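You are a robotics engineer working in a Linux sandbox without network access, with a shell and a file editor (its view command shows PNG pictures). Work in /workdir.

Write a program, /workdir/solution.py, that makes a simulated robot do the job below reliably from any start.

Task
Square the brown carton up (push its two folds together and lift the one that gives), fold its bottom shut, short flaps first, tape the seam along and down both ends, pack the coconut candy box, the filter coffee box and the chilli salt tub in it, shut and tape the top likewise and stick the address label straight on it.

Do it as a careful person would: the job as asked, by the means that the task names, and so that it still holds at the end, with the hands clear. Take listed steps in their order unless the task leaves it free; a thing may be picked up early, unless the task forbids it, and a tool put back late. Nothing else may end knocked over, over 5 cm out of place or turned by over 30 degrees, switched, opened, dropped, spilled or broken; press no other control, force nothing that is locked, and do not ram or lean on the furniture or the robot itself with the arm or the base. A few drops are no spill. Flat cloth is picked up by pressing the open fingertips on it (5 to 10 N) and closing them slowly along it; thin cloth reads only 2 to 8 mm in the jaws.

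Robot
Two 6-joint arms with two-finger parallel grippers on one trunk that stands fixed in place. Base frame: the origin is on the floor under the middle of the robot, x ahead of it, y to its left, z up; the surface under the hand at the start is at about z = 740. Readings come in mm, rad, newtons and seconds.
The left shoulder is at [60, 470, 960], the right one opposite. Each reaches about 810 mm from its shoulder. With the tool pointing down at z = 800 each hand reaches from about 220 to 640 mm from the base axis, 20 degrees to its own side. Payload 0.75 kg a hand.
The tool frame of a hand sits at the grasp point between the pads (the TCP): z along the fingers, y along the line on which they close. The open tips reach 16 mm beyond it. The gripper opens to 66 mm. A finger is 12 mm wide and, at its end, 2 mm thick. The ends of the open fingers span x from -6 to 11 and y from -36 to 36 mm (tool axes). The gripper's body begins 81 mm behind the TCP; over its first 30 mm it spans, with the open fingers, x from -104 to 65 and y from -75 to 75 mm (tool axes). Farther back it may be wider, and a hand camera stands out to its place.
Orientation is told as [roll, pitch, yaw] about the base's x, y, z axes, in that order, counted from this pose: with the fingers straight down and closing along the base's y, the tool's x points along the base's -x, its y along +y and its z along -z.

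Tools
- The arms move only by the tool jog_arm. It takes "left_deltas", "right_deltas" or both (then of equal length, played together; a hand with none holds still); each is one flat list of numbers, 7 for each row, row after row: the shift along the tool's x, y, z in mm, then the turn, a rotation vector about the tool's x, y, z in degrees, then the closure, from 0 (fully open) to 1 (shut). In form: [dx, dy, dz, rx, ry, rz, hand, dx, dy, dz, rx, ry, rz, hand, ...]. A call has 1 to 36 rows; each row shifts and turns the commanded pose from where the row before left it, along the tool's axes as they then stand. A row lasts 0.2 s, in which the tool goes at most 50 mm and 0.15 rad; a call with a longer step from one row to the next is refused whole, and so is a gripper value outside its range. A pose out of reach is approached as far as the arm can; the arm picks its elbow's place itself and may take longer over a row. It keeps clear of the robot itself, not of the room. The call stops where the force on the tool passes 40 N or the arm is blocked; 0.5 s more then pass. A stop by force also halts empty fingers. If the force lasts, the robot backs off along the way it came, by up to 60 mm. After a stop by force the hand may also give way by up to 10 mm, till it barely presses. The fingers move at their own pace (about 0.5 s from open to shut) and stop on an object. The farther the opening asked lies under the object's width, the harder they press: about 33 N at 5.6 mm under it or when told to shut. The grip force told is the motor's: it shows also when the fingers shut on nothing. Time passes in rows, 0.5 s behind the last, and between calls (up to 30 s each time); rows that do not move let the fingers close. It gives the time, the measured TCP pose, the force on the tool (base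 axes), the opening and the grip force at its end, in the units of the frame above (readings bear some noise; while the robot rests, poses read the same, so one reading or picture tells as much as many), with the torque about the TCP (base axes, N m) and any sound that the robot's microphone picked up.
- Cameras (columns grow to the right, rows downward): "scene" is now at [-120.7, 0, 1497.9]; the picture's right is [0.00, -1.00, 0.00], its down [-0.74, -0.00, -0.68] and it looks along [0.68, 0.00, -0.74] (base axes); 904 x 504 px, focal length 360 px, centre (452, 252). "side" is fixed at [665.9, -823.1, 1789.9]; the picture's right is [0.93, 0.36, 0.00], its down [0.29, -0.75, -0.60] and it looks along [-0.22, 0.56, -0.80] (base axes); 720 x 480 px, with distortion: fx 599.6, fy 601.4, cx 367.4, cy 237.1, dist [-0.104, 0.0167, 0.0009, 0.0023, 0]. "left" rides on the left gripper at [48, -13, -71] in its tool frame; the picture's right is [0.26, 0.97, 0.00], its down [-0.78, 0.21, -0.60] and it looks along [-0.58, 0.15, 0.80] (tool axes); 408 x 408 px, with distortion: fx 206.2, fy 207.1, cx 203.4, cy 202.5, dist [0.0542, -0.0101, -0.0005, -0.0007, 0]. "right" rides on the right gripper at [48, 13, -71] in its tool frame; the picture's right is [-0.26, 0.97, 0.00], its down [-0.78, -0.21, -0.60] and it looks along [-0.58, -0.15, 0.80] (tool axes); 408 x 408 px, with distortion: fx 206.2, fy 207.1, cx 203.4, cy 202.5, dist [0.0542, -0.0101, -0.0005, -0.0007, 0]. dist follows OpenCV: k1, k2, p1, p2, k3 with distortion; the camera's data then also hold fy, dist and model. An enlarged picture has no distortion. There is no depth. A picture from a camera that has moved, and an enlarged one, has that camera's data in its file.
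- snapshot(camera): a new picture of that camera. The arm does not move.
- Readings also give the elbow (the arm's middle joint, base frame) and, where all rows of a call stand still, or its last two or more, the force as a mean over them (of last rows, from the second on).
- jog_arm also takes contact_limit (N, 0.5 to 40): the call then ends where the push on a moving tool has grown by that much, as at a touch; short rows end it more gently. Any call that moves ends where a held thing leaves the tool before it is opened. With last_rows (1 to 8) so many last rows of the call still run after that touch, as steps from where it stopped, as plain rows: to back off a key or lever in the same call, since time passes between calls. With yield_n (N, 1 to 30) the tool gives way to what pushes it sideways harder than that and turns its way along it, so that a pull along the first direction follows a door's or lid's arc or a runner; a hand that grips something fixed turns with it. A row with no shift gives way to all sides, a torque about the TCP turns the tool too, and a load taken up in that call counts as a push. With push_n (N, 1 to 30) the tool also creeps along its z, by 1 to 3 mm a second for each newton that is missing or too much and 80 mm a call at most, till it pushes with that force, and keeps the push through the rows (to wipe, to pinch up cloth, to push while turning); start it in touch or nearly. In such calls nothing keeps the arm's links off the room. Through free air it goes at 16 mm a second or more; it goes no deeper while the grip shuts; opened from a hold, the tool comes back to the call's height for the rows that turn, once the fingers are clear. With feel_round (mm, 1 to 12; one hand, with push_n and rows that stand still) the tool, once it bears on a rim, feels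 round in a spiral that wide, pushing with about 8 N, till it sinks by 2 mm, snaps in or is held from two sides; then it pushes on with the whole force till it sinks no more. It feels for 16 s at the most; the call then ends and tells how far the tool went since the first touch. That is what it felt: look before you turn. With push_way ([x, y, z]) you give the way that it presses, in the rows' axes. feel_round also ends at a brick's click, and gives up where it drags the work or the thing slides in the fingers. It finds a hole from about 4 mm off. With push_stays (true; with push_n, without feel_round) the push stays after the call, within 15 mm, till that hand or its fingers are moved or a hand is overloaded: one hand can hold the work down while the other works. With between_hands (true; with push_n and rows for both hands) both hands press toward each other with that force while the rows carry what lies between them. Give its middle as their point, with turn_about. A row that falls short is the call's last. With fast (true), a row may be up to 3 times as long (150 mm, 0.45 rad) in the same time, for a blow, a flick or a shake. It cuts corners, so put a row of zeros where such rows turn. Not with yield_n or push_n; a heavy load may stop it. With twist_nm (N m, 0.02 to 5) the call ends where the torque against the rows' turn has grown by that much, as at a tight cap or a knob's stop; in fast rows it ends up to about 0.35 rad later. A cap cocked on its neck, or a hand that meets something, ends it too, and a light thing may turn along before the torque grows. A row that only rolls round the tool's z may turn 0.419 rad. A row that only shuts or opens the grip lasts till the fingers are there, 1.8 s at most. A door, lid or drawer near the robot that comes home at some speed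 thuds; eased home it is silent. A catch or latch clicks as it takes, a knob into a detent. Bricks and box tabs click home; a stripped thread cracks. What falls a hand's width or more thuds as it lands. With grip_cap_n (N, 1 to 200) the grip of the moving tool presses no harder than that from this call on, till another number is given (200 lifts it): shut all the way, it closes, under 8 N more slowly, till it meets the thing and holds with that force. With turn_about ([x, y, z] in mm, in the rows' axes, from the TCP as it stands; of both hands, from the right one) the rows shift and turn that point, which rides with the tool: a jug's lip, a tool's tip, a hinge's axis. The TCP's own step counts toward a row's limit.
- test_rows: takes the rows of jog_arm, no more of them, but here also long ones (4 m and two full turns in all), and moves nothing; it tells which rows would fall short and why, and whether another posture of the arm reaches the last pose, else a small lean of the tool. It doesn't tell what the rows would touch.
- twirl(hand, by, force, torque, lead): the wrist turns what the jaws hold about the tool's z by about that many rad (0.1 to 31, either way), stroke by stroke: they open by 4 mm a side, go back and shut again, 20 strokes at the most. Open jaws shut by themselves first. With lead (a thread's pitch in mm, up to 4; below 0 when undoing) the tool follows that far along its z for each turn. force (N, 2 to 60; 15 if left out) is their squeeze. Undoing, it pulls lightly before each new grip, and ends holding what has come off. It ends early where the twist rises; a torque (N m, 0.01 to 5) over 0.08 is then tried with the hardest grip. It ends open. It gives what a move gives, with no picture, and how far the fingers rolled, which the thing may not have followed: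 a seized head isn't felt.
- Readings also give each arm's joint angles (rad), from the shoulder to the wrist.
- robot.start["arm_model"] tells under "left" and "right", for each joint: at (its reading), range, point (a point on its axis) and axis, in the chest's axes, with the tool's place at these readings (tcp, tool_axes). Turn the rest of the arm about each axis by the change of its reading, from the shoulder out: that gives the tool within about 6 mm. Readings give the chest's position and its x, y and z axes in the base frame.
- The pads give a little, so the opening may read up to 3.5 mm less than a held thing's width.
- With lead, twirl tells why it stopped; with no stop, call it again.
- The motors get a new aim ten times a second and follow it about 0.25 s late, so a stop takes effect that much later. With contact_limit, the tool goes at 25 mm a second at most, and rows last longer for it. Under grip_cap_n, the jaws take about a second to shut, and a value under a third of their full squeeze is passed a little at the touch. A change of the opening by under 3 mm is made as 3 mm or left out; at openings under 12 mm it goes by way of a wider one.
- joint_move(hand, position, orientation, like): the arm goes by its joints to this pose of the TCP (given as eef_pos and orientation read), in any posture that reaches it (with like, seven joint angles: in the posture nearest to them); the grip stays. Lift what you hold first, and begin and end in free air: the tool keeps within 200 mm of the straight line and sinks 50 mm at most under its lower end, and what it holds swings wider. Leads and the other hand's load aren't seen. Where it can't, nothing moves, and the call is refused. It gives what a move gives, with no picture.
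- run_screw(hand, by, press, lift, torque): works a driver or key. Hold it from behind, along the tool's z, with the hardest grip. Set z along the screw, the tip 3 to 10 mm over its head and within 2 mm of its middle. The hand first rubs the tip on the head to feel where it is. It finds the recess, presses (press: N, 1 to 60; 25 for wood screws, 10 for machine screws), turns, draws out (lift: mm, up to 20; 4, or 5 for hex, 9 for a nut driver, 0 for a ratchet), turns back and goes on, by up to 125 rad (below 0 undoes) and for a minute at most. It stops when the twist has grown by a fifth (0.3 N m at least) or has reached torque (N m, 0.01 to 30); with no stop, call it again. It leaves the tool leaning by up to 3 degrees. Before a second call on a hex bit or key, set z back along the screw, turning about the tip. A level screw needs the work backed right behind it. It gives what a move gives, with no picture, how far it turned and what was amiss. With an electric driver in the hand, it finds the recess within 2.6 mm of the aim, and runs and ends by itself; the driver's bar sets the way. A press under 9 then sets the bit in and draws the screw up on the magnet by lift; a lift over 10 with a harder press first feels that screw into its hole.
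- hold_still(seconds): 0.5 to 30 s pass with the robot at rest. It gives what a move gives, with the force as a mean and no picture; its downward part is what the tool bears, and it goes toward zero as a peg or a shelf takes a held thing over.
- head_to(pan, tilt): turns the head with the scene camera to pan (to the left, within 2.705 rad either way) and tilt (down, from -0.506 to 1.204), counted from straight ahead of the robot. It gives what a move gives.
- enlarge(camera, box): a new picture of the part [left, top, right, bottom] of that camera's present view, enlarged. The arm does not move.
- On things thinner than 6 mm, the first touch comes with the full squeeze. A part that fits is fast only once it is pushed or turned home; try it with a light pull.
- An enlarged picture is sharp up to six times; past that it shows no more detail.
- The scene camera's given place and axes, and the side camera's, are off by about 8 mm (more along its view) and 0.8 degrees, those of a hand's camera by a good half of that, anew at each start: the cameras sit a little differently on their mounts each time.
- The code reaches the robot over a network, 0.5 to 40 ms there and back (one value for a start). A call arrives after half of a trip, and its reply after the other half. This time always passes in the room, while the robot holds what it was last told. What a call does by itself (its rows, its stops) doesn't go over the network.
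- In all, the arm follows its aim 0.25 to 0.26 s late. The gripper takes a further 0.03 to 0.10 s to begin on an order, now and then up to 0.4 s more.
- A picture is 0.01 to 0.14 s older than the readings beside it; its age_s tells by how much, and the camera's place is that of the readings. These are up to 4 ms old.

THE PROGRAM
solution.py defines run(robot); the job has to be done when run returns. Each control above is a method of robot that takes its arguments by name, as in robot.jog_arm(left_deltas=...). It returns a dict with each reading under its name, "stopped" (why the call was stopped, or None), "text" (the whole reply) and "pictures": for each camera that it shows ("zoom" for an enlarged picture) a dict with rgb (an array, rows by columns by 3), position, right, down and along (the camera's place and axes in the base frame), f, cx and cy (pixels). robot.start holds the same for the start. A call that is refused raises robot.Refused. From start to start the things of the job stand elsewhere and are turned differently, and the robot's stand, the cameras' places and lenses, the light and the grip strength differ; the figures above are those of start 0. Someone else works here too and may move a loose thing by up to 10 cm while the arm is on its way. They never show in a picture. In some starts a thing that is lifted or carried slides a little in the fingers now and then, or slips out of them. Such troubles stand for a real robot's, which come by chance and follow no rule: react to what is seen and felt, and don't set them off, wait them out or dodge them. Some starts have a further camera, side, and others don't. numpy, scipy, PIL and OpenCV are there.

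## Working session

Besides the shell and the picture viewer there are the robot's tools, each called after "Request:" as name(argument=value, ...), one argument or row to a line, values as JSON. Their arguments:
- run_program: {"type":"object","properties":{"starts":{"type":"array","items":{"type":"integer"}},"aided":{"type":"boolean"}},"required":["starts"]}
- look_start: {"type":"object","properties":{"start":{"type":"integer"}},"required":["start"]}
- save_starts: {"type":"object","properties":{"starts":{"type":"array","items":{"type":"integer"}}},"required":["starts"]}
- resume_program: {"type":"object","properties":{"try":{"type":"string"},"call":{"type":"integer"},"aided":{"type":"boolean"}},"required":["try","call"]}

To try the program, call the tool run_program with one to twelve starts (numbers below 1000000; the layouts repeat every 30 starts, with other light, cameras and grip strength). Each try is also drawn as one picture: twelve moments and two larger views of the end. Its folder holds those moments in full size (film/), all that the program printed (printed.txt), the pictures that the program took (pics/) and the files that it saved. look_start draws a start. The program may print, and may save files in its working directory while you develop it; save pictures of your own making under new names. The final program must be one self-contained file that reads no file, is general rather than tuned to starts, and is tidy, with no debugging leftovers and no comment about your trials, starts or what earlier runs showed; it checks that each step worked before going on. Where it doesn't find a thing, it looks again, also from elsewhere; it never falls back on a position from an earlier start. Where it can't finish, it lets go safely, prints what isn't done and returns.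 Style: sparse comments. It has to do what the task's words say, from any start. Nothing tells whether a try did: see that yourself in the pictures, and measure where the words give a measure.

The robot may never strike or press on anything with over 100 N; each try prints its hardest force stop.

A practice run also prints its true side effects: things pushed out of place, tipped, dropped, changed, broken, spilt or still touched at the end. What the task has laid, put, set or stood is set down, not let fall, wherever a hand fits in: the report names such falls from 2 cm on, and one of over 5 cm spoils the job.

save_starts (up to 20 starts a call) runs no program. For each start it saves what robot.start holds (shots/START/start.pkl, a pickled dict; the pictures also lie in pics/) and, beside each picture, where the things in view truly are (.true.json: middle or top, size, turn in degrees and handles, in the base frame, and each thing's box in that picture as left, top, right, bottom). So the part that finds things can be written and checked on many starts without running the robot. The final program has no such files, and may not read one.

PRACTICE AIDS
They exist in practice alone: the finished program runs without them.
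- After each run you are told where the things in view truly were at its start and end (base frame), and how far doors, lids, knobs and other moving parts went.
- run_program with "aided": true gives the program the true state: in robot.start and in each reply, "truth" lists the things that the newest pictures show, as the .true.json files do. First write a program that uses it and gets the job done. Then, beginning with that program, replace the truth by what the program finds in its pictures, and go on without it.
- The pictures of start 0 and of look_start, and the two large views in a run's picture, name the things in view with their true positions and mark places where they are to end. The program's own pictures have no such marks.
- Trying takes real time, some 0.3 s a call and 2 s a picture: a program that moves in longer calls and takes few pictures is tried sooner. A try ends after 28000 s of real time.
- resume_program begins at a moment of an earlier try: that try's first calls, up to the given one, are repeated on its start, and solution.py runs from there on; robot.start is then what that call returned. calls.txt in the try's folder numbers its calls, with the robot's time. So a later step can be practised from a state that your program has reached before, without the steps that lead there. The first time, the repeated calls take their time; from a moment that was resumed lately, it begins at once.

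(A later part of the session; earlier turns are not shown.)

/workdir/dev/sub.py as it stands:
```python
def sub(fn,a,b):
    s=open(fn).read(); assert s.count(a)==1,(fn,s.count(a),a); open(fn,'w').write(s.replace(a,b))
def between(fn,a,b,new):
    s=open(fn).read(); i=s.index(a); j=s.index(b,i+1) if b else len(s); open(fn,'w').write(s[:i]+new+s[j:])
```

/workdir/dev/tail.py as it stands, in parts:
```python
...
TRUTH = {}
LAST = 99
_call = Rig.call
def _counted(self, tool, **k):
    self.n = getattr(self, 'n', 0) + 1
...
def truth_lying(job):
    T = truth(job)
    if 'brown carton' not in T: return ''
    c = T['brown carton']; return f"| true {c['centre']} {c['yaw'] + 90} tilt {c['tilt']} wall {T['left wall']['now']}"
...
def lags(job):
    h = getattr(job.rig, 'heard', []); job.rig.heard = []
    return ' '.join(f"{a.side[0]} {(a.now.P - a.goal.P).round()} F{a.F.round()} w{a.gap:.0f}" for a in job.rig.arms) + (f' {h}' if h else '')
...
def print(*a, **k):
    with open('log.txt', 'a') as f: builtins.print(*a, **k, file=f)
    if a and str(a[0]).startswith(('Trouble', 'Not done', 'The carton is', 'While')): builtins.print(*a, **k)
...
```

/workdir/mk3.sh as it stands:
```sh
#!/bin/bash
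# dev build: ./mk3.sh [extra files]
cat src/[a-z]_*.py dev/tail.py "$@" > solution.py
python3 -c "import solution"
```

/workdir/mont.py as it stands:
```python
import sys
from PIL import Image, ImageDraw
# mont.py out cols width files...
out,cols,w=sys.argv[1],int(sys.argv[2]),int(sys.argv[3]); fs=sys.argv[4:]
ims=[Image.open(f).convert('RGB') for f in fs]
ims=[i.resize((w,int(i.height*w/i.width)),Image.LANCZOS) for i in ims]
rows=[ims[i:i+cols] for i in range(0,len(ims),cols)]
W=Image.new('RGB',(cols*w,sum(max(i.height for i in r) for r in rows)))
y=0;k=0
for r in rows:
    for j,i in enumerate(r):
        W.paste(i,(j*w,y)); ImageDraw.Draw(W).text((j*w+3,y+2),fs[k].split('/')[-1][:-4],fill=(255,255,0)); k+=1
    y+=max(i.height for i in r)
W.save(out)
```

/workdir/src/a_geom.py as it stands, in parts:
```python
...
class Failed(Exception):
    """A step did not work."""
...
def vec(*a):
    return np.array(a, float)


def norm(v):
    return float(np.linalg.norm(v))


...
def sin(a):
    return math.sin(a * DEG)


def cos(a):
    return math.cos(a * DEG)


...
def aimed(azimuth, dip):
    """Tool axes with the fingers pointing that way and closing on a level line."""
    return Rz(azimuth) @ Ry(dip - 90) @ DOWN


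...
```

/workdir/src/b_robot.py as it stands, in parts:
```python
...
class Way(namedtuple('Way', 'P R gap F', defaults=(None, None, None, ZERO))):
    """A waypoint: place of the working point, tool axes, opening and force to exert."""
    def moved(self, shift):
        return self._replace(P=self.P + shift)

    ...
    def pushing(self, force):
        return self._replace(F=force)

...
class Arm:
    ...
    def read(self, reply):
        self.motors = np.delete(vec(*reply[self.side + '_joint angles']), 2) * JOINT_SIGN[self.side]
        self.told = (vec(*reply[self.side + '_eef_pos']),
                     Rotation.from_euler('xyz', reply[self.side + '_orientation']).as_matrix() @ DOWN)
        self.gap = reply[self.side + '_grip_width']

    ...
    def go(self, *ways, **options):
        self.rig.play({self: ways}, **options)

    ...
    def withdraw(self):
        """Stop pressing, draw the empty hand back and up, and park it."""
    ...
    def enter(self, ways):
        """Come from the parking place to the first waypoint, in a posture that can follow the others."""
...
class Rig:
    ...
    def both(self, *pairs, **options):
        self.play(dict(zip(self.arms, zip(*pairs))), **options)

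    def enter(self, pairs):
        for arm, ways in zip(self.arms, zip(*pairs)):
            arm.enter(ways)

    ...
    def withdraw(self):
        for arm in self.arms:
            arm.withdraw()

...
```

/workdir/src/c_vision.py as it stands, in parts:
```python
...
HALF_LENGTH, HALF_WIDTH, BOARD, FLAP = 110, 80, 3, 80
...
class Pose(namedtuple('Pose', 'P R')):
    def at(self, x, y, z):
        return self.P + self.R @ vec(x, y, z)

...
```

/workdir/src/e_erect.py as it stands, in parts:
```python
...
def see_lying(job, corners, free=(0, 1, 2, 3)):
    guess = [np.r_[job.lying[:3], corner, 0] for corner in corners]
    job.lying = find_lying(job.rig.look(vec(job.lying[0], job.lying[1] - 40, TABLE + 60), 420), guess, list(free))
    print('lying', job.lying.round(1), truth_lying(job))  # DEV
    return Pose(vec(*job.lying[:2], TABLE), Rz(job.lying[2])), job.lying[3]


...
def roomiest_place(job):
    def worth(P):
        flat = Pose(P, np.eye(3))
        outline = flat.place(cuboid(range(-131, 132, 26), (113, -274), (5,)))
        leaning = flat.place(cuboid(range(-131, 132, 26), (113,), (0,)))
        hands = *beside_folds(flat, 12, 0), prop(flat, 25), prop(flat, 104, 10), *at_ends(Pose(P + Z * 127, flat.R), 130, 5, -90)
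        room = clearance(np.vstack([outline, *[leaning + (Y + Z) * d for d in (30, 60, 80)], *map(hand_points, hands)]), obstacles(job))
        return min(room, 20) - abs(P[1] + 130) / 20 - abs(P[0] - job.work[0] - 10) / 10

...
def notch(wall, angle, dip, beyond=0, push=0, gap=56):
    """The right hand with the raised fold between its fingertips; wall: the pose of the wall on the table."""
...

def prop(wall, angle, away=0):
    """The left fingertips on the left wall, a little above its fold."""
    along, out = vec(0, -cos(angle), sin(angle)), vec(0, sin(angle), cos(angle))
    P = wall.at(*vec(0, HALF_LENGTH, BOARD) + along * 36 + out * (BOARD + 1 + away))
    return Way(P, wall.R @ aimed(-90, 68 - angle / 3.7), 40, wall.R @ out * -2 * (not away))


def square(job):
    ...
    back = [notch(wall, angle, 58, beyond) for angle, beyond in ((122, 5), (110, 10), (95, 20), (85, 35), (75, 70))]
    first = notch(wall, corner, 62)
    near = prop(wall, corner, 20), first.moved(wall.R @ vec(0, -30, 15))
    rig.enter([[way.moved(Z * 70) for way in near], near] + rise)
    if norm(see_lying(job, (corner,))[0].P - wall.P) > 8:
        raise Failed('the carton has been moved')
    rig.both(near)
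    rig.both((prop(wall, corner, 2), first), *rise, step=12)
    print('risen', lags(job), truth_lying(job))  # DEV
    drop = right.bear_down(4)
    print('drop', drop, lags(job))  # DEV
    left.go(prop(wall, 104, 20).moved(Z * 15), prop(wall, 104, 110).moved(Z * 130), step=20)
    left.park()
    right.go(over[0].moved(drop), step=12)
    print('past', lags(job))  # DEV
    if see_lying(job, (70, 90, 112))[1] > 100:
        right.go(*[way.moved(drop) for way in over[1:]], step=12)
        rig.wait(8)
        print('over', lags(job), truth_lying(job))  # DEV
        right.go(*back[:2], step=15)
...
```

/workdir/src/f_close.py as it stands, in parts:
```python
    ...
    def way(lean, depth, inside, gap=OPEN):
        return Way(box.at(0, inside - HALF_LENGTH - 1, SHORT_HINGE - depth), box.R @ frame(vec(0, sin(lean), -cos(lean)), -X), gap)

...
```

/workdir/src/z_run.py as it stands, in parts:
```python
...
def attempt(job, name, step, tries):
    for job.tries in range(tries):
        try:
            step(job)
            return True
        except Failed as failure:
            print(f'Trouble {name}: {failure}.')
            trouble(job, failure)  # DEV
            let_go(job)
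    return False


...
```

Request:
run_program(
  starts=[0,26,127,19,18],
  aided=true,
)

```text
start 0: the program ran to its end; ended at 245 s after 220 calls; force stops 4, the hardest at 44 N; side effects: none; picture: runs/073_start0/film.png
truly, at the start (base frame, mm): brown carton middle [382.0, -109.0, 742.0], turned -57.0 degrees; coconut candy box middle [323.0, 93.0, 757.0], turned 1.0 degrees; brown carton inside top [345.0, -133.0, 823.0], turned -57.0 degrees; filter coffee box middle [441.0, 300.0, 760.0], turned -16.0 degrees; chilli salt tub middle [332.0, 209.0, 763.0], turned -111.0 degrees; address label middle [472.0, 144.0, 815.0], turned -115.0 degrees; brown carton left wall middle [366.0, -84.0, 748.0], turned to 2.0 degrees (shut 90.0, open 0.0); brown carton left top flap middle [440.0, -37.0, 748.0], turned to 0.0 degrees (shut 90.0, open 0.0); brown carton left bottom flap middle [292.0, -131.0, 748.0], turned to 0.0 degrees (shut 90.0, open 0.0); brown carton front top flap middle [459.0, -60.0, 742.0], turned to 0.0 degrees (shut 90.0, open 0.0); brown carton front bottom flap middle [305.0, -158.0, 742.0], turned to 0.0 degrees (shut 90.0, open 0.0); brown carton back wall middle [468.0, -244.0, 751.0], turned to 178.0 degrees (shut 90.0, open 0.0); brown carton back top flap middle [545.0, -195.0, 751.0], turned to 0.0 degrees (shut 90.0, open 0.0); brown carton back bottom flap middle [391.0, -293.0, 751.0], turned to 0.0 degrees (shut 90.0, open 0.0); brown carton right wall middle [484.0, -269.0, 745.0], turned to 2.0 degrees (shut 90.0, open 0.0); brown carton right top flap middle [558.0, -222.0, 745.0], turned to -0.0 degrees (shut 90.0, open 0.0)
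truly, at the end (base frame, mm): brown carton middle [335.0, -43.0, 742.0], turned -90.0 degrees; coconut candy box middle [325.0, 116.0, 757.0], turned 0.0 degrees; brown carton inside top [291.0, -43.0, 823.0], turned -90.0 degrees; filter coffee box middle [441.0, 300.0, 760.0], turned -16.0 degrees; chilli salt tub middle [332.0, 209.0, 763.0], turned -111.0 degrees; address label middle [474.0, 148.0, 815.0], turned -116.0 degrees
truly, parts that move: brown carton left wall turns from 90 (shut) to 0 (open) degrees: 2 at the start, 2 to 70.3 on the way, 13.4 at the end; brown carton left top flap turns from 90 (shut) to 0 (open) degrees: 0 at the start, 0 to 2.6 on the way, 0.8 at the end; brown carton left bottom flap turns from 90 (shut) to 0 (open) degrees: 0 at the start, 0 to 0 on the way, -0 at the end; brown carton front top flap turns from 90 (shut) to 0 (open) degrees: 0 at the start, -0.4 to 1 on the way, 0.1 at the end; brown carton front bottom flap turns from 90 (shut) to 0 (open) degrees: 0 at the start, 0 to 0.2 on the way, 0.1 at the end; brown carton back wall turns from 90 (shut) to 0 (open) degrees: 178 at the start, 109.7 to 178 on the way, 166.6 at the end; brown carton back top flap turns from 90 (shut) to 0 (open) degrees: 0 at the start, 0 to 0.1 on the way, 0.1 at the end; brown carton back bottom flap turns from 90 (shut) to 0 (open) degrees: 0 at the start, 0 to 0.1 on the way, 0.1 at the end
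Trouble squaring the carton up: the carton is not square.
Trouble squaring the carton up: stopped in row 25 (right hand): the force on the tool passed its limit at 44 N (the readings are from after the stop); the commanded pose is now the measured one.
Trouble squaring the carton up: stopped in row 26 (right hand): the force on the tool passed its limit at 43 N (the readings are from after the stop); the commanded pose is now the measured one.
Trouble squaring the carton up: stopped in row 17 (right hand): the force on the tool passed its limit at 40 N (the readings are from after the stop); the commanded pose is now the measured one.
Trouble squaring the carton up: stopped in row 23 (right hand): the force on the tool passed its limit at 44 N (the readings are from after the stop); the commanded pose is now the measured one.
Not done: squaring the carton up, standing it bottom up, folding the bottom shut, taping the bottom, turning the carton upright, packing the goods, folding the top shut, taping the top, sticking the label on.

start 26: the program ran to its end; ended at 318 s after 279 calls; force stops 1, the hardest at 40 N; side effects: none; picture: runs/073_start26/film.png
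truly, at the start (base frame, mm): coconut candy box middle [573.0, 41.0, 757.0], turned 162.0 degrees; brown carton inside top [405.0, -120.0, 823.0], turned -90.0 degrees; filter coffee box middle [383.0, 49.0, 760.0], turned -111.0 degrees; chilli salt tub middle [466.0, 280.0, 763.0], turned 131.0 degrees; address label middle [555.0, 160.0, 815.0], turned -90.0 degrees; brown carton back bottom flap middle [359.0, -280.0, 751.0], turned to 0.0 degrees (shut 90.0, open 0.0); brown carton front bottom flap middle [359.0, -120.0, 742.0], turned to 0.0 degrees (shut 90.0, open 0.0); brown carton left bottom flap middle [363.0, -90.0, 748.0], turned to 0.0 degrees (shut 90.0, open 0.0); brown carton back wall middle [450.0, -280.0, 751.0], turned to 178.0 degrees (shut 90.0, open 0.0); brown carton left wall middle [450.0, -90.0, 748.0], turned to 2.0 degrees (shut 90.0, open 0.0); brown carton right bottom flap middle [363.0, -310.0, 745.0], turned to -0.0 degrees (shut 90.0, open 0.0); brown carton right wall middle [450.0, -310.0, 745.0], turned to 2.0 degrees (shut 90.0, open 0.0); brown carton back top flap middle [541.0, -280.0, 751.0], turned to 0.0 degrees (shut 90.0, open 0.0); brown carton front top flap middle [541.0, -120.0, 742.0], turned to 0.0 degrees (shut 90.0, open 0.0); brown carton left top flap middle [537.0, -90.0, 748.0], turned to 0.0 degrees (shut 90.0, open 0.0); brown carton right top flap middle [538.0, -310.0, 745.0], turned to -0.0 degrees (shut 90.0, open 0.0)
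truly, at the end (base frame, mm): brown carton middle [381.0, 142.0, 742.0], turned -88.0 degrees; coconut candy box middle [601.0, 57.0, 757.0], turned 144.0 degrees; brown carton inside top [335.0, 141.0, 824.0], turned -88.0 degrees; filter coffee box middle [348.0, 299.0, 760.0], turned -89.0 degrees; chilli salt tub middle [465.0, 286.0, 763.0], turned 130.0 degrees; address label middle [561.0, 248.0, 818.0], turned -125.0 degrees
truly, parts that move: brown carton back bottom flap turns from 90 (shut) to 0 (open) degrees: 0 at the start, 0 to 0.2 on the way, 0.2 at the end; brown carton front bottom flap turns from 90 (shut) to 0 (open) degrees: 0 at the start, 0 to 0.8 on the way, 0.8 at the end; brown carton left bottom flap turns from 90 (shut) to 0 (open) degrees: 0 at the start, 0 to 0 on the way, 0 at the end; brown carton back wall turns from 90 (shut) to 0 (open) degrees: 178 at the start, 110.3 to 178 on the way, 141 at the end; brown carton left wall turns from 90 (shut) to 0 (open) degrees: 2 at the start, 2 to 69.7 on the way, 39 at the end; brown carton right bottom flap turns from 90 (shut) to 0 (open) degrees: -0 at the start, -0.5 to -0 on the way, -0.5 at the end; brown carton right wall turns from 90 (shut) to 0 (open) degrees: 2 at the start, 2 to 69.7 on the way, 39 at the end; brown carton back top flap turns from 90 (shut) to 0 (open) degrees: 0 at the start, 0 to 0.2 on the way, 0.2 at the end
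Trouble squaring the carton up: the carton is not square.
Trouble squaring the carton up: the carton is not seen lying on the table.
Trouble squaring the carton up: the carton is not seen lying on the table.
Trouble squaring the carton up: stopped in row 27 (right hand): the force on the tool passed its limit at 40 N (the readings are from after the stop); the commanded pose is now the measured one.
Trouble squaring the carton up: the carton is not square.
Not done: squaring the carton up, standing it bottom up, folding the bottom shut, taping the bottom, turning the carton upright, packing the goods, folding the top shut, taping the top, sticking the label on.

start 127: the program ran to its end; ended at 439 s after 370 calls; force stops 1, the hardest at 40 N; side effects: none; picture: runs/073_start127/film.png
truly, at the start (base frame, mm): brown carton middle [347.0, -118.0, 742.0], turned -95.0 degrees; coconut candy box middle [360.0, 51.0, 757.0], turned -9.0 degrees; brown carton inside top [303.0, -114.0, 823.0], turned -95.0 degrees; filter coffee box middle [319.0, 148.0, 760.0], turned -3.0 degrees; chilli salt tub middle [326.0, 280.0, 763.0], turned 38.0 degrees; address label middle [495.0, 152.0, 815.0], turned -95.0 degrees; brown carton left wall middle [350.0, -88.0, 748.0], turned to 2.0 degrees (shut 90.0, open 0.0); brown carton left bottom flap middle [263.0, -80.0, 748.0], turned to 0.0 degrees (shut 90.0, open 0.0); brown carton front bottom flap middle [256.0, -110.0, 742.0], turned to 0.0 degrees (shut 90.0, open 0.0); brown carton left top flap middle [437.0, -95.0, 748.0], turned to 0.0 degrees (shut 90.0, open 0.0); brown carton front top flap middle [438.0, -126.0, 742.0], turned to 0.0 degrees (shut 90.0, open 0.0); brown carton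 back wall middle [333.0, -277.0, 751.0], turned to 178.0 degrees (shut 90.0, open 0.0); brown carton back bottom flap middle [242.0, -269.0, 751.0], turned to 0.0 degrees (shut 90.0, open 0.0); brown carton back top flap middle [424.0, -285.0, 751.0], turned to 0.0 degrees (shut 90.0, open 0.0); label feeder middle [521.0, 150.0, 777.0], turned -95.0 degrees; brown carton right wall middle [331.0, -307.0, 745.0], turned to 2.0 degrees (shut 90.0, open 0.0)
truly, at the end (base frame, mm): brown carton middle [365.0, -63.0, 742.0], turned -92.0 degrees; coconut candy box middle [370.0, 135.0, 757.0], turned -2.0 degrees; brown carton inside top [320.0, -61.0, 824.0], turned -92.0 degrees; filter coffee box middle [325.0, 187.0, 760.0], turned -1.0 degrees; chilli salt tub middle [326.0, 280.0, 763.0], turned 38.0 degrees; address label middle [499.0, 161.0, 815.0], turned -95.0 degrees; brown carton back wall middle [360.0, -219.0, 777.0], turned to 168.7 degrees (shut 90.0, open 0.0); brown carton back top flap middle [451.0, -222.0, 777.0], turned to 0.1 degrees (shut 90.0, open 0.0); brown carton right wall middle [359.0, -251.0, 758.0], turned to 11.3 degrees (shut 90.0, open 0.0); brown carton back bottom flap middle [269.0, -217.0, 777.0], turned to 0.1 degrees (shut 90.0, open 0.0)
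truly, parts that move: brown carton left wall turns from 90 (shut) to 0 (open) degrees: 2 at the start, 2 to 70.4 on the way, 11.3 at the end; brown carton left bottom flap turns from 90 (shut) to 0 (open) degrees: 0 at the start, 0 to 0.1 on the way, 0 at the end; brown carton front bottom flap turns from 90 (shut) to 0 (open) degrees: 0 at the start, 0 to 0.3 on the way, 0.1 at the end; brown carton left top flap turns from 90 (shut) to 0 (open) degrees: 0 at the start, 0 to 2.7 on the way, 0.1 at the end; brown carton front top flap turns from 90 (shut) to 0 (open) degrees: 0 at the start, -0.9 to 0.1 on the way, -0 at the end; brown carton back wall turns from 90 (shut) to 0 (open) degrees: 178 at the start, 109.6 to 178 on the way, 168.7 at the end; brown carton back bottom flap turns from 90 (shut) to 0 (open) degrees: 0 at the start, 0 to 0.1 on the way, 0.1 at the end; brown carton back top flap turns from 90 (shut) to 0 (open) degrees: 0 at the start, 0 to 0.1 on the way, 0.1 at the end
Trouble squaring the carton up: the carton is not square.
Trouble squaring the carton up: the carton is not square.
Trouble squaring the carton up: stopped in row 27 (right hand): the force on the tool passed its limit at 40 N (the readings are from after the stop); the commanded pose is now the measured one.
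Trouble squaring the carton up: the carton is not seen lying on the table.
Trouble squaring the carton up: the carton is not seen lying on the table.
Not done: squaring the carton up, standing it bottom up, folding the bottom shut, taping the bottom, turning the carton upright, packing the goods, folding the top shut, taping the top, sticking the label on.

start 19: the program ran to its end; ended at 256 s after 233 calls; force stops 2, the hardest at 41 N; side effects: none; picture: runs/073_start19/film.png
truly, at the start (base frame, mm): brown carton middle [357.0, -113.0, 742.0], turned -100.0 degrees; coconut candy box middle [553.0, 45.0, 757.0], turned -179.0 degrees; brown carton inside top [313.0, -106.0, 823.0], turned -100.0 degrees; filter coffee box middle [340.0, 293.0, 760.0], turned -140.0 degrees; chilli salt tub middle [398.0, 83.0, 763.0], turned -168.0 degrees; address label middle [559.0, 162.0, 815.0], turned -78.0 degrees; brown carton left wall middle [362.0, -83.0, 748.0], turned to 2.0 degrees (shut 90.0, open 0.0); brown carton left bottom flap middle [276.0, -69.0, 748.0], turned to 0.0 degrees (shut 90.0, open 0.0); brown carton front bottom flap middle [267.0, -98.0, 742.0], turned to 0.0 degrees (shut 90.0, open 0.0); brown carton left top flap middle [448.0, -98.0, 748.0], turned to 0.0 degrees (shut 90.0, open 0.0); brown carton front top flap middle [447.0, -128.0, 742.0], turned to 0.0 degrees (shut 90.0, open 0.0); brown carton back wall middle [330.0, -271.0, 751.0], turned to 178.0 degrees (shut 90.0, open 0.0); brown carton back bottom flap middle [240.0, -255.0, 751.0], turned to 0.0 degrees (shut 90.0, open 0.0); brown carton back top flap middle [420.0, -286.0, 751.0], turned to 0.0 degrees (shut 90.0, open 0.0); label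 feeder middle [585.0, 167.0, 777.0], turned -78.0 degrees
truly, at the end (base frame, mm): brown carton middle [350.0, 191.0, 742.0], turned -84.0 degrees; coconut candy box middle [523.0, 77.0, 757.0], turned 98.0 degrees; brown carton inside top [305.0, 187.0, 823.0], turned -84.0 degrees; filter coffee box middle [333.0, 362.0, 760.0], turned -146.0 degrees; chilli salt tub middle [402.0, 341.0, 763.0], turned -164.0 degrees; address label middle [559.0, 162.0, 815.0], turned -78.0 degrees; brown carton back top flap middle [448.0, 128.0, 888.0], turned to 0.1 degrees (shut 90.0, open 0.0); red tape gun middle [426.0, -510.0, 769.0], turned 14.0 degrees; brown carton back wall middle [357.0, 120.0, 888.0], turned to 116.8 degrees (shut 90.0, open 0.0)
truly, parts that move: brown carton left wall turns from 90 (shut) to 0 (open) degrees: 2 at the start, 2 to 119.4 on the way, 63.8 at the end; brown carton left bottom flap turns from 90 (shut) to 0 (open) degrees: 0 at the start, 0 to 0 on the way, 0 at the end; brown carton front bottom flap turns from 90 (shut) to 0 (open) degrees: 0 at the start, 0 to 0.2 on the way, 0.2 at the end; brown carton left top flap turns from 90 (shut) to 0 (open) degrees: 0 at the start, -2.3 to 1.5 on the way, -0.3 at the end; brown carton front top flap turns from 90 (shut) to 0 (open) degrees: 0 at the start, 0 to 6.8 on the way, -0 at the end; brown carton back wall turns from 90 (shut) to 0 (open) degrees: 178 at the start, 60.6 to 178 on the way, 116.8 at the end; brown carton back bottom flap turns from 90 (shut) to 0 (open) degrees: 0 at the start, 0 to 0.2 on the way, 0.2 at the end; brown carton back top flap turns from 90 (shut) to 0 (open) degrees: 0 at the start, 0 to 0.1 on the way, 0.1 at the end
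Trouble squaring the carton up: the carton is not seen lying on the table.
Trouble squaring the carton up: stopped in row 27 (right hand): the force on the tool passed its limit at 40 N (the readings are from after the stop); the commanded pose is now the measured one.
Trouble squaring the carton up: stopped in row 27 (right hand): the force on the tool passed its limit at 41 N (the readings are from after the stop); the commanded pose is now the measured one.
Trouble squaring the carton up: the carton is not square.
Trouble squaring the carton up: the right arm cannot reach [351 150 864].
Not done: squaring the carton up, standing it bottom up, folding the bottom shut, taping the bottom, turning the carton upright, packing the goods, folding the top shut, taping the top, sticking the label on.

start 18: the program ran to its end; ended at 217 s after 205 calls; force stops 1, the hardest at 40 N; side effects: none; picture: runs/073_start18/film.png
truly, at the start (base frame, mm): brown carton middle [450.0, -20.0, 742.0], turned -90.0 degrees; coconut candy box middle [326.0, 271.0, 757.0], turned -58.0 degrees; brown carton inside top [405.0, -20.0, 823.0], turned -90.0 degrees; filter coffee box middle [436.0, 320.0, 760.0], turned 79.0 degrees; chilli salt tub middle [445.0, 226.0, 763.0], turned -90.0 degrees; address label middle [555.0, 260.0, 815.0], turned -90.0 degrees; brown carton left bottom flap middle [363.0, 10.0, 748.0], turned to 0.0 degrees (shut 90.0, open 0.0); brown carton front bottom flap middle [359.0, -20.0, 742.0], turned to 0.0 degrees (shut 90.0, open 0.0); brown carton left wall middle [450.0, 10.0, 748.0], turned to 2.0 degrees (shut 90.0, open 0.0); brown carton back bottom flap middle [359.0, -180.0, 751.0], turned to 0.0 degrees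 (shut 90.0, open 0.0); label feeder middle [581.0, 260.0, 777.0], turned -90.0 degrees; brown carton back wall middle [450.0, -180.0, 751.0], turned to 178.0 degrees (shut 90.0, open 0.0); brown carton right bottom flap middle [363.0, -210.0, 745.0], turned to -0.0 degrees (shut 90.0, open 0.0); brown carton left top flap middle [537.0, 10.0, 748.0], turned to 0.0 degrees (shut 90.0, open 0.0); brown carton front top flap middle [541.0, -20.0, 742.0], turned to 0.0 degrees (shut 90.0, open 0.0); brown carton right wall middle [450.0, -210.0, 745.0], turned to 2.0 degrees (shut 90.0, open 0.0)
truly, at the end (base frame, mm): brown carton middle [370.0, 229.0, 765.0], turned -70.0 degrees; coconut candy box middle [313.0, 396.0, 757.0], turned -30.0 degrees; brown carton inside top [333.0, 197.0, 844.0], turned -70.0 degrees; filter coffee box middle [429.0, 452.0, 760.0], turned 116.0 degrees; chilli salt tub middle [462.0, 383.0, 763.0], turned -96.0 degrees; address label middle [555.0, 260.0, 815.0], turned -90.0 degrees; brown carton left top flap middle [442.0, 285.0, 807.0], turned to -1.2 degrees (shut 90.0, open 0.0); brown carton left wall middle [360.0, 255.0, 804.0], turned to 21.1 degrees (shut 90.0, open 0.0); red tape gun middle [469.0, -436.0, 769.0], turned 10.0 degrees
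truly, parts that move: brown carton left bottom flap turns from 90 (shut) to 0 (open) degrees: 0 at the start, -0.4 to 0 on the way, -0.4 at the end; brown carton front bottom flap turns from 90 (shut) to 0 (open) degrees: 0 at the start, 0 to 1.1 on the way, 1.1 at the end; brown carton left wall turns from 90 (shut) to 0 (open) degrees: 2 at the start, 2 to 68.4 on the way, 21.1 at the end; brown carton back bottom flap turns from 90 (shut) to 0 (open) degrees: 0 at the start, 0 to 0.2 on the way, 0.2 at the end; brown carton back wall turns from 90 (shut) to 0 (open) degrees: 178 at the start, 111.6 to 178 on the way, 158.9 at the end; brown carton right bottom flap turns from 90 (shut) to 0 (open) degrees: -0 at the start, -0.3 to 1 on the way, 1 at the end; brown carton left top flap turns from 90 (shut) to 0 (open) degrees: 0 at the start, -1.2 to 0.8 on the way, -1.2 at the end; brown carton front top flap turns from 90 (shut) to 0 (open) degrees: 0 at the start, 0 to 1.2 on the way, 1.1 at the end
Trouble squaring the carton up: the carton is not square.
Trouble squaring the carton up: the carton is not square.
Trouble squaring the carton up: stopped in row 27 (right hand): the force on the tool passed its limit at 40 N (the readings are from after the stop); the commanded pose is now the measured one.
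Trouble squaring the carton up: the right arm has no way through [[451.0, -6.0, 876.0], [451.0, -6.0, 806.0], [437.0, 41.0, 816.0], [432.0, 58.0, 840.0], [426.0, 78.0, 861.0], [421.0, 97.0, 878.0], [415.0, 117.0, 889.0], [409.0, 139.0, 896.0], [402.0, 162.0, 897.0], [396.0, 185.0, 892.0]].
Trouble squaring the carton up: the right arm has no way through [[448.0, -8.0, 876.0], [448.0, -8.0, 806.0], [435.0, 39.0, 815.0], [431.0, 56.0, 840.0], [425.0, 77.0, 861.0], [420.0, 96.0, 877.0], [415.0, 116.0, 889.0], [408.0, 138.0, 896.0], [402.0, 162.0, 897.0], [396.0, 184.0, 892.0]].
Not done: squaring the carton up, standing it bottom up, folding the bottom shut, taping the bottom, turning the carton upright, packing the goods, folding the top shut, taping the top, sticking the label on.
```

```bash
cd /workdir; for s in 0 18 19 26 127; do echo == $s; grep -E 'risen|drop|past|STOP|^over|Trouble' runs/073_start$s/log.txt | cut -c1-200 | head -7; done; ls runs/073_start18 runs/073_start18/film; grep -n "" runs/073_start18/calls.txt | sed -n '78,112p' | cut -c1-120
```

```text
== 0
risen l [19 14 1] F[2 13 5] w40 r [30 -36 1] F[-6 -33 12] w59 | true [352.0, -79.0, 768.0] 5.0 tilt 14 wall 41.4
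drop [0 0 -3.382] l [20 14 1] F[0 14 4] w40 r [32 -36 3] F[-5 -32 16] w60
STOP 119 stopped in row 4 (right hand): the held thing left the tool; the commanded pose is now the measured one
past l [8 -2 -14] F[-1 -2 -3] w40 r [5 -3 9] F[-10 -17 12] w60
STOP 125 stopped in row 3 (right hand): the held thing left the tool; the commanded pose is now the measured one
Trouble squaring the carton up: the carton is not square.
STOP 147 stopped in row 25 (right hand): the force on the tool passed its limit at 44 N (the readings are from after the stop); the command
== 18
risen l [22 19 4] F[2 15 11] w40 r [32 -33 6] F[-9 -33 13] w61 | true [388.0, -9.0, 762.0] 3.0 tilt 11 wall 52.5
drop [0 0 0] l [22 19 4] F[2 15 11] w40 r [32 -33 6] F[-9 -33 13] w61
STOP 117 stopped in row 5 (right hand): the held thing left the tool; the commanded pose is now the measured one
past l [7 -2 -15] F[-2 -2 -5] w40 r [0 -2 0] F[-7 -7 -1] w56
Trouble squaring the carton up: the carton is not square.
risen l [19 17 5] F[3 15 12] w40 r [41 -34 3] F[-10 -34 10] w59 | true [389.0, 126.0, 765.0] 5.0 tilt 12 wall 46.1
drop [0 0 0] l [19 17 5] F[3 15 12] w40 r [41 -34 3] F[-10 -34 10] w59
== 19
risen l [26 17 5] F[4 12 5] w40 r [26 -31 6] F[-7 -31 18] w66 | true [382.0, -88.0, 759.0] 2.0 tilt 9 wall 59.3
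drop [0 0 0] l [26 17 5] F[4 12 5] w40 r [26 -31 6] F[-7 -31 18] w66
STOP 117 stopped in row 6 (right hand): the held thing left the tool; the commanded pose is now the measured one
past l [7 -2 -14] F[0 -1 -5] w40 r [4 -3 2] F[-2 -5 2] w57
STOP 123 stopped in row 3 (right hand): the held thing left the tool; the commanded pose is now the measured one
q0.89 e0.99 Trouble squaring the carton up: the carton is not seen lying on the table.
STOP 144 stopped in row 27 (right hand): the force on the tool passed its limit at 40 N (the readings are from after the stop); the command
== 26
risen l [15 12 1] F[4 8 2] w40 r [25 -36 3] F[-4 -28 10] w58 | true [396.0, -112.0, 768.0] 4.0 tilt 14 wall 42.6
drop [0 0 -1.079] l [15 13 0] F[3 10 2] w40 r [27 -36 3] F[1 -22 12] w58
STOP 117 stopped in row 5 (right hand): the held thing left the tool; the commanded pose is now the measured one
past l [9 -2 -16] F[1 -1 -4] w40 r [0 0 3] F[-8 -5 0] w56
Trouble squaring the carton up: the carton is not square.
risen l [10 7 5] F[2 3 4] w40 r [15 -11 4] F[0 -6 2] w56 | true [389.0, 18.0, 786.0] 3.0 tilt 24 wall 25.2
drop [0 0 0] l [10 7 5] F[2 3 4] w40 r [15 -11 4] F[0 -6 2] w56
== 127
risen l [13 9 2] F[5 5 0] w40 r [16 -20 3] F[-7 -22 10] w57 | true [378.0, -96.0, 783.0] 1.0 tilt 22 wall 27.9
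drop [0 0 -1.087] l [13 9 2] F[4 6 0] w40 r [16 -20 4] F[-6 -20 10] w57
STOP 120 stopped in row 5 (right hand): the held thing left the tool; the commanded pose is now the measured one
past l [7 -2 -15] F[-1 -2 -4] w40 r [5 -2 2] F[-5 -6 2] w56
Trouble squaring the carton up: the carton is not square.
risen l [29 20 3] F[6 10 3] w40 r [21 -29 5] F[-8 -30 15] w66 | true [377.0, -114.0, 756.0] -1.0 tilt 7 wall 63.7
drop [0 0 0] l [29 20 3] F[6 10 3] w40 r [21 -29 5] F[-8 -30 15] w66
runs/073_start18:
calls.txt
fail126c.png
fail126i.png
fail155c.png
fail155i.png
fail174c.png
fail174i.png
fail189c.png
fail189i.png
fail201c.png
fail201i.png
film
film.png
log.txt
pics
printed.txt
solution.py
state2.pkl

runs/073_start18/film:
00_0s.png
01_23s.png
02_53s.png
03_73s.png
04_93s.png
05_111s.png
06_132s.png
07_146s.png
08_166s.png
09_174s.png
10_205s.png
11_217s.png
78:78 86.2 s jog_arm
79:79 86.2 s enlarge
80:80 87.6 s jog_arm
81:81 88.4 s jog_arm
82:82 89.1 s jog_arm
83:83 89.9 s jog_arm
84:84 90.6 s jog_arm
85:85 91.3 s jog_arm
86:86 92.0 s jog_arm
87:87 93.5 s jog_arm
88:88 93.5 s enlarge
89:89 96.9 s jog_arm
90:90 98.3 s jog_arm
91:91 102.3 s jog_arm
92:92 102.3 s enlarge
93:93 102.5 s snapshot
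94:94 107.1 s jog_arm
95:95 107.1 s snapshot
96:96 109.8 s jog_arm
97:97 110.8 s jog_arm
98:98 110.8 s enlarge
99:99 110.9 s snapshot
100:100 113.3 s jog_arm
101:101 114.9 s joint_move
102:102 117.0 s jog_arm
103:103 118.1 s joint_move
104:104 118.1 s enlarge
105:105 118.2 s snapshot
106:106 120.1 s joint_move
107:107 121.8 s joint_move
108:108 122.5 s jog_arm
109:109 124.2 s joint_move
110:110 125.5 s joint_move
111:111 126.2 s jog_arm
112:112 126.2 s enlarge
```

```bash
cd /workdir && sed -n '/^def notch/,/^def square_up/p' runs/071_start17/solution.py | grep -v DEV; ls runs | grep -E '^0(2[5-9]|3[01]|5[0-4])'
```

```text
def notch(wall, angle, dip, beyond=0, push=0, gap=40):
    """The right hand with the raised fold between its fingertips; wall: the pose of the wall on the table."""
    R = wall.R @ frame(vec(0, cos(dip), -sin(dip)), -X)
    slope = max(angle, dip)
    out = wall.R @ vec(0, -cos(slope), sin(slope))
    fold = wall.at(0, -110 - (163 + beyond) * cos(angle), 10 + (163 + beyond) * sin(angle))
    P = fold + R[:, 1] * gap / 2 - out * gap * cos(dip) / sin(slope)
    return Way(P, R, gap, wall.R @ vec(0, sin(angle), cos(angle)) * push)


def square(job):
    """Raise the wall past upright, so that it springs back to square."""
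    rig, left, right = job.rig, job.left, job.right
    start, corner = see_lying(job, (job.lying[3],))
    goal = vec(job.work[0] + 10, -220, TABLE)

    def wall(u):
        return Pose(start.P + (goal - start.P) * u, Rz(start.yaw * (1 - u)))

    def prop(pose, angle, lean, z):
        R = pose.R @ frame(vec(0, -sin(lean), -cos(lean)), -X)
        return Way(pose.at(0, 113 - max(z, 0) * cos(angle) / sin(angle), z), R, 0, pose.R @ Y * -4)

    rise = [(prop(wall(u), angle, lean, z), notch(wall(u), angle, 55, 2 if angle < 90 else -2, 3))
            for angle, u, lean, z in ((40, 0, 24, -2), (55, 0, 24, -1), (65, .1, 28, 6), (70, .5, 36, 10),
                                      (75, 1, 42, 12), (87, 1, 46, 14), (98, 1, 50, 16)) if angle > corner]
    end = wall(1)
    over = [notch(end, angle, 58 + (angle - 104) / 2, -5).pushing(Y * 2) for angle in np.linspace(104, 138, 5)]
    back = [notch(end, angle, 58, beyond) for angle, beyond in ((122, 5), (110, 10), (95, 20), (85, 35), (75, 70))]
    first = notch(start, corner, 62)
    near = first.moved(start.R @ vec(0, -30, 15))
    if left.parked:
        left.enter([prop(start, 90, 24, -2).moved(vec(0, 30, z)).pushing(ZERO) for z in (130, 0)] + [pair[0] for pair in rise])
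        left.go(prop(start, 90, 24, 10).moved(Y * 20).pushing(ZERO))
    else:
        right.shift(Z * 60)
    right.enter([near.moved(Z * 70), first] + [pair[1] for pair in rise] + over + back)
    rig.both((prop(start, 90, 24, -2).moved(Y * 5).pushing(ZERO), near))
    right.go(first, step=15)
    rig.both(*rise, step=15)
    rig.both((prop(end, 90, 50, 25).moved(Y * 25).pushing(ZERO), over[0]), step=10)
    left.shift(vec(0, 105, 115))
    right.go(*over[1:], step=15)
    rig.wait(8)
    right.go(*back, step=15)
    job.lying[:3] = *goal[:2], 0
    if abs(see_lying(job, (75, 90, 105))[1] - 90) > 12:
        raise Failed('the carton is not square')


def square_up(job):
025_start16
026_start16
027_start16
028_start16
029_start16
030_start16
031_start16
050_start0
050_start11
050_start16
051_start11
051_start16
052_start16
053_start16
054_start16
```

```bash
cd /workdir && python3 dev/mont.py v/a.png 2 750 runs/072_start18/fail111c.png runs/072_start18/fail111i.png
```

```text
python3.13: can't open file '/workdir/dev/mont.py': [Errno 2] No such file or directory
```

```bash
cd /workdir && cp mont.py dev/ && python3 mont.py v/a.png 2 750 runs/072_start18/fail111c.png runs/072_start18/fail111i.png
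```

```text
Traceback (most recent call last):
  File "/workdir/mont.py", line 5, in <module>
    ims=[Image.open(f).convert('RGB') for f in fs]
         ~~~~~~~~~~^^^
FileNotFoundError: [Errno 2] No such file or directory: 'runs/072_start18/fail111c.png'
```

View /workdir/v/a.png

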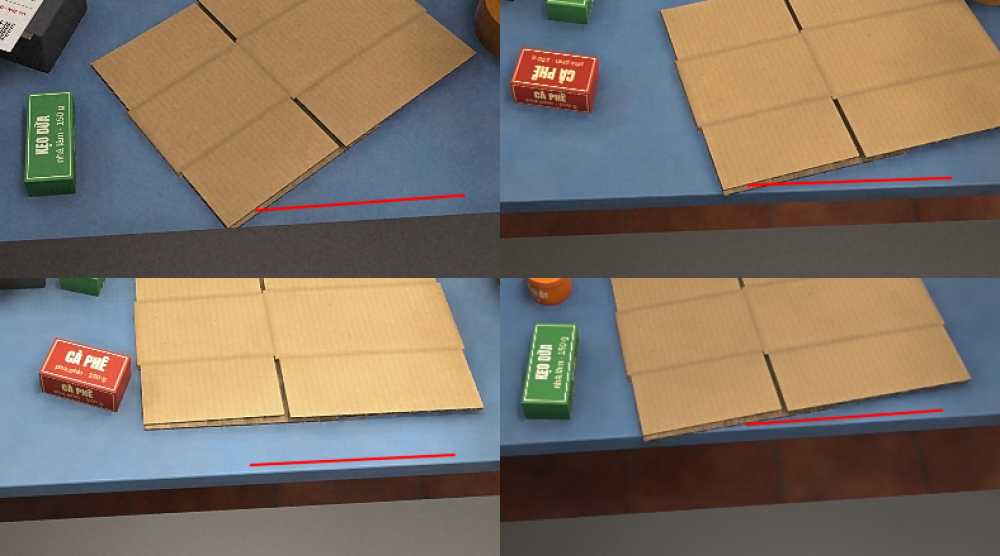

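```bash
cd /workdir && python3 - <<'E'
exec(open('dev/sub.py').read())
f='src/e_erect.py'
between(f,"def prop(wall, angle, away=0):","    print('risen'",'''def chock(wall, away=0, z=1):
    """The left fingertips on the table, behind the left fold."""
    return Way(wall.at(0, HALF_LENGTH + 6 + away, z), wall.R @ aimed(-90, 68), 40)


def prop(wall, angle, away=0):
    """The left fingertips on the left wall, well above the groove of its fold."""
    along, out = vec(0, -cos(angle), sin(angle)), vec(0, sin(angle), cos(angle))
    P = wall.at(*vec(0, HALF_LENGTH + away, BOARD) + along * 32 + out * (BOARD + 1))
    return Way(P, wall.R @ aimed(-90, 68 - angle / 3.7), 40, wall.R @ out * -2 * (not away))


def square(job):
    """Raise the wall well past upright and keep it there a while, so that it springs back to square."""
    rig, left, right = job.rig, job.left, job.right
    rig.withdraw()
    wall, corner = see_lying(job, (job.lying[3],))
    half = max(corner, 62)
    first, slack = notch(wall, corner, 62), notch(wall, half, 55).moved(wall.R @ Y * -18)
    near = chock(wall, 12, 14), first.moved(wall.R @ vec(0, -30, 15))
    begin = [(chock(wall).pushing(wall.R @ vec(0, -3, -6)), notch(wall, angle, 55, 0, 2)) for angle in (40, 52, 62) if angle > corner]
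    change = [(way, slack) for way in (chock(wall, 22, 3), chock(wall, 22, 28), prop(wall, half, 26))]
    rise = [(prop(wall, angle), notch(wall, angle, 55, 0, 2)) for angle in np.linspace(half, 104, 5)]
    over = [notch(wall, angle, 55 + (angle - 104) / 2) for angle in (113, 121, 129, 136)]
    back = [notch(wall, angle, 58, beyond) for angle, beyond in ((122, 5), (110, 10), (95, 20), (85, 35), (75, 70))]
    rig.enter([[way.moved(Z * 80) for way in near] if begin else [way.moved(Z * 80) for way in change[-1]]] + begin + change + rise)
    if norm(see_lying(job, (corner,))[0].P - wall.P) > 8:
        raise Failed('the carton has been moved')
    if begin:
        rig.both(near)
        rig.both((chock(wall, 10, 3), first), (chock(wall, -1, 2), first), (begin[0][0], first), step=7)
        print('chocked', lags(job), truth_lying(job))  # DEV
        rig.both(*begin, step=12)
        print('half', lags(job), truth_lying(job))  # DEV
        rig.both(*change[:2], step=12)
        print('slack', lags(job), truth_lying(job))  # DEV
    rig.both(change[-1], rise[0], step=12)  # DEV
    print('propped', lags(job), truth_lying(job))  # DEV
    rig.both(*rise, step=12)
''')
sub(f,"left.go(prop(wall, 104, 20).moved(Z * 15), prop(wall, 104, 110).moved(Z * 130), step=20)","left.go(prop(wall, 104, 22).moved(Z * 12), prop(wall, 104, 110).moved(Z * 110), step=20)")
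sub(f,"prop(flat, 25), prop(flat, 104, 10),","chock(flat, 12), prop(flat, 104, 10),")
sub('src/z_run.py',"    for job.tries in range(tries):\n","    tries = min(tries, TRIES)  # DEV\n    for job.tries in range(tries):\n")
sub('dev/tail.py',"LAST = 99\n","LAST = 99\nTRIES = 2\n")
E
python3 - <<'E'
exec(open('/workdir/dev/sub.py').read())
sub('/workdir/src/e_erect.py',"    rig.both(change[-1], rise[0], step=12)  # DEV\n","    rig.both(change[-1], rise[0], step=12)\n")
E
python3 dev/dry.py 0 13 26 27 11 18 | cut -c1-420 | sed -e "s/'//g" -e 's/| \[[a-z, ]*\]$//' | grep '|'; ./mk3.sh
```

```text
13 | 1square_up.crack.r-things=-1 | 5turn_over.turn_over.r-things=-0 
27 | 2stand.stand.l-things=1 | 5turn_over.turn_over.l-things=3 
11 | FAIL 4tape [tape, run_tape] the right arm cannot reach [413. -98. 929.] 
```

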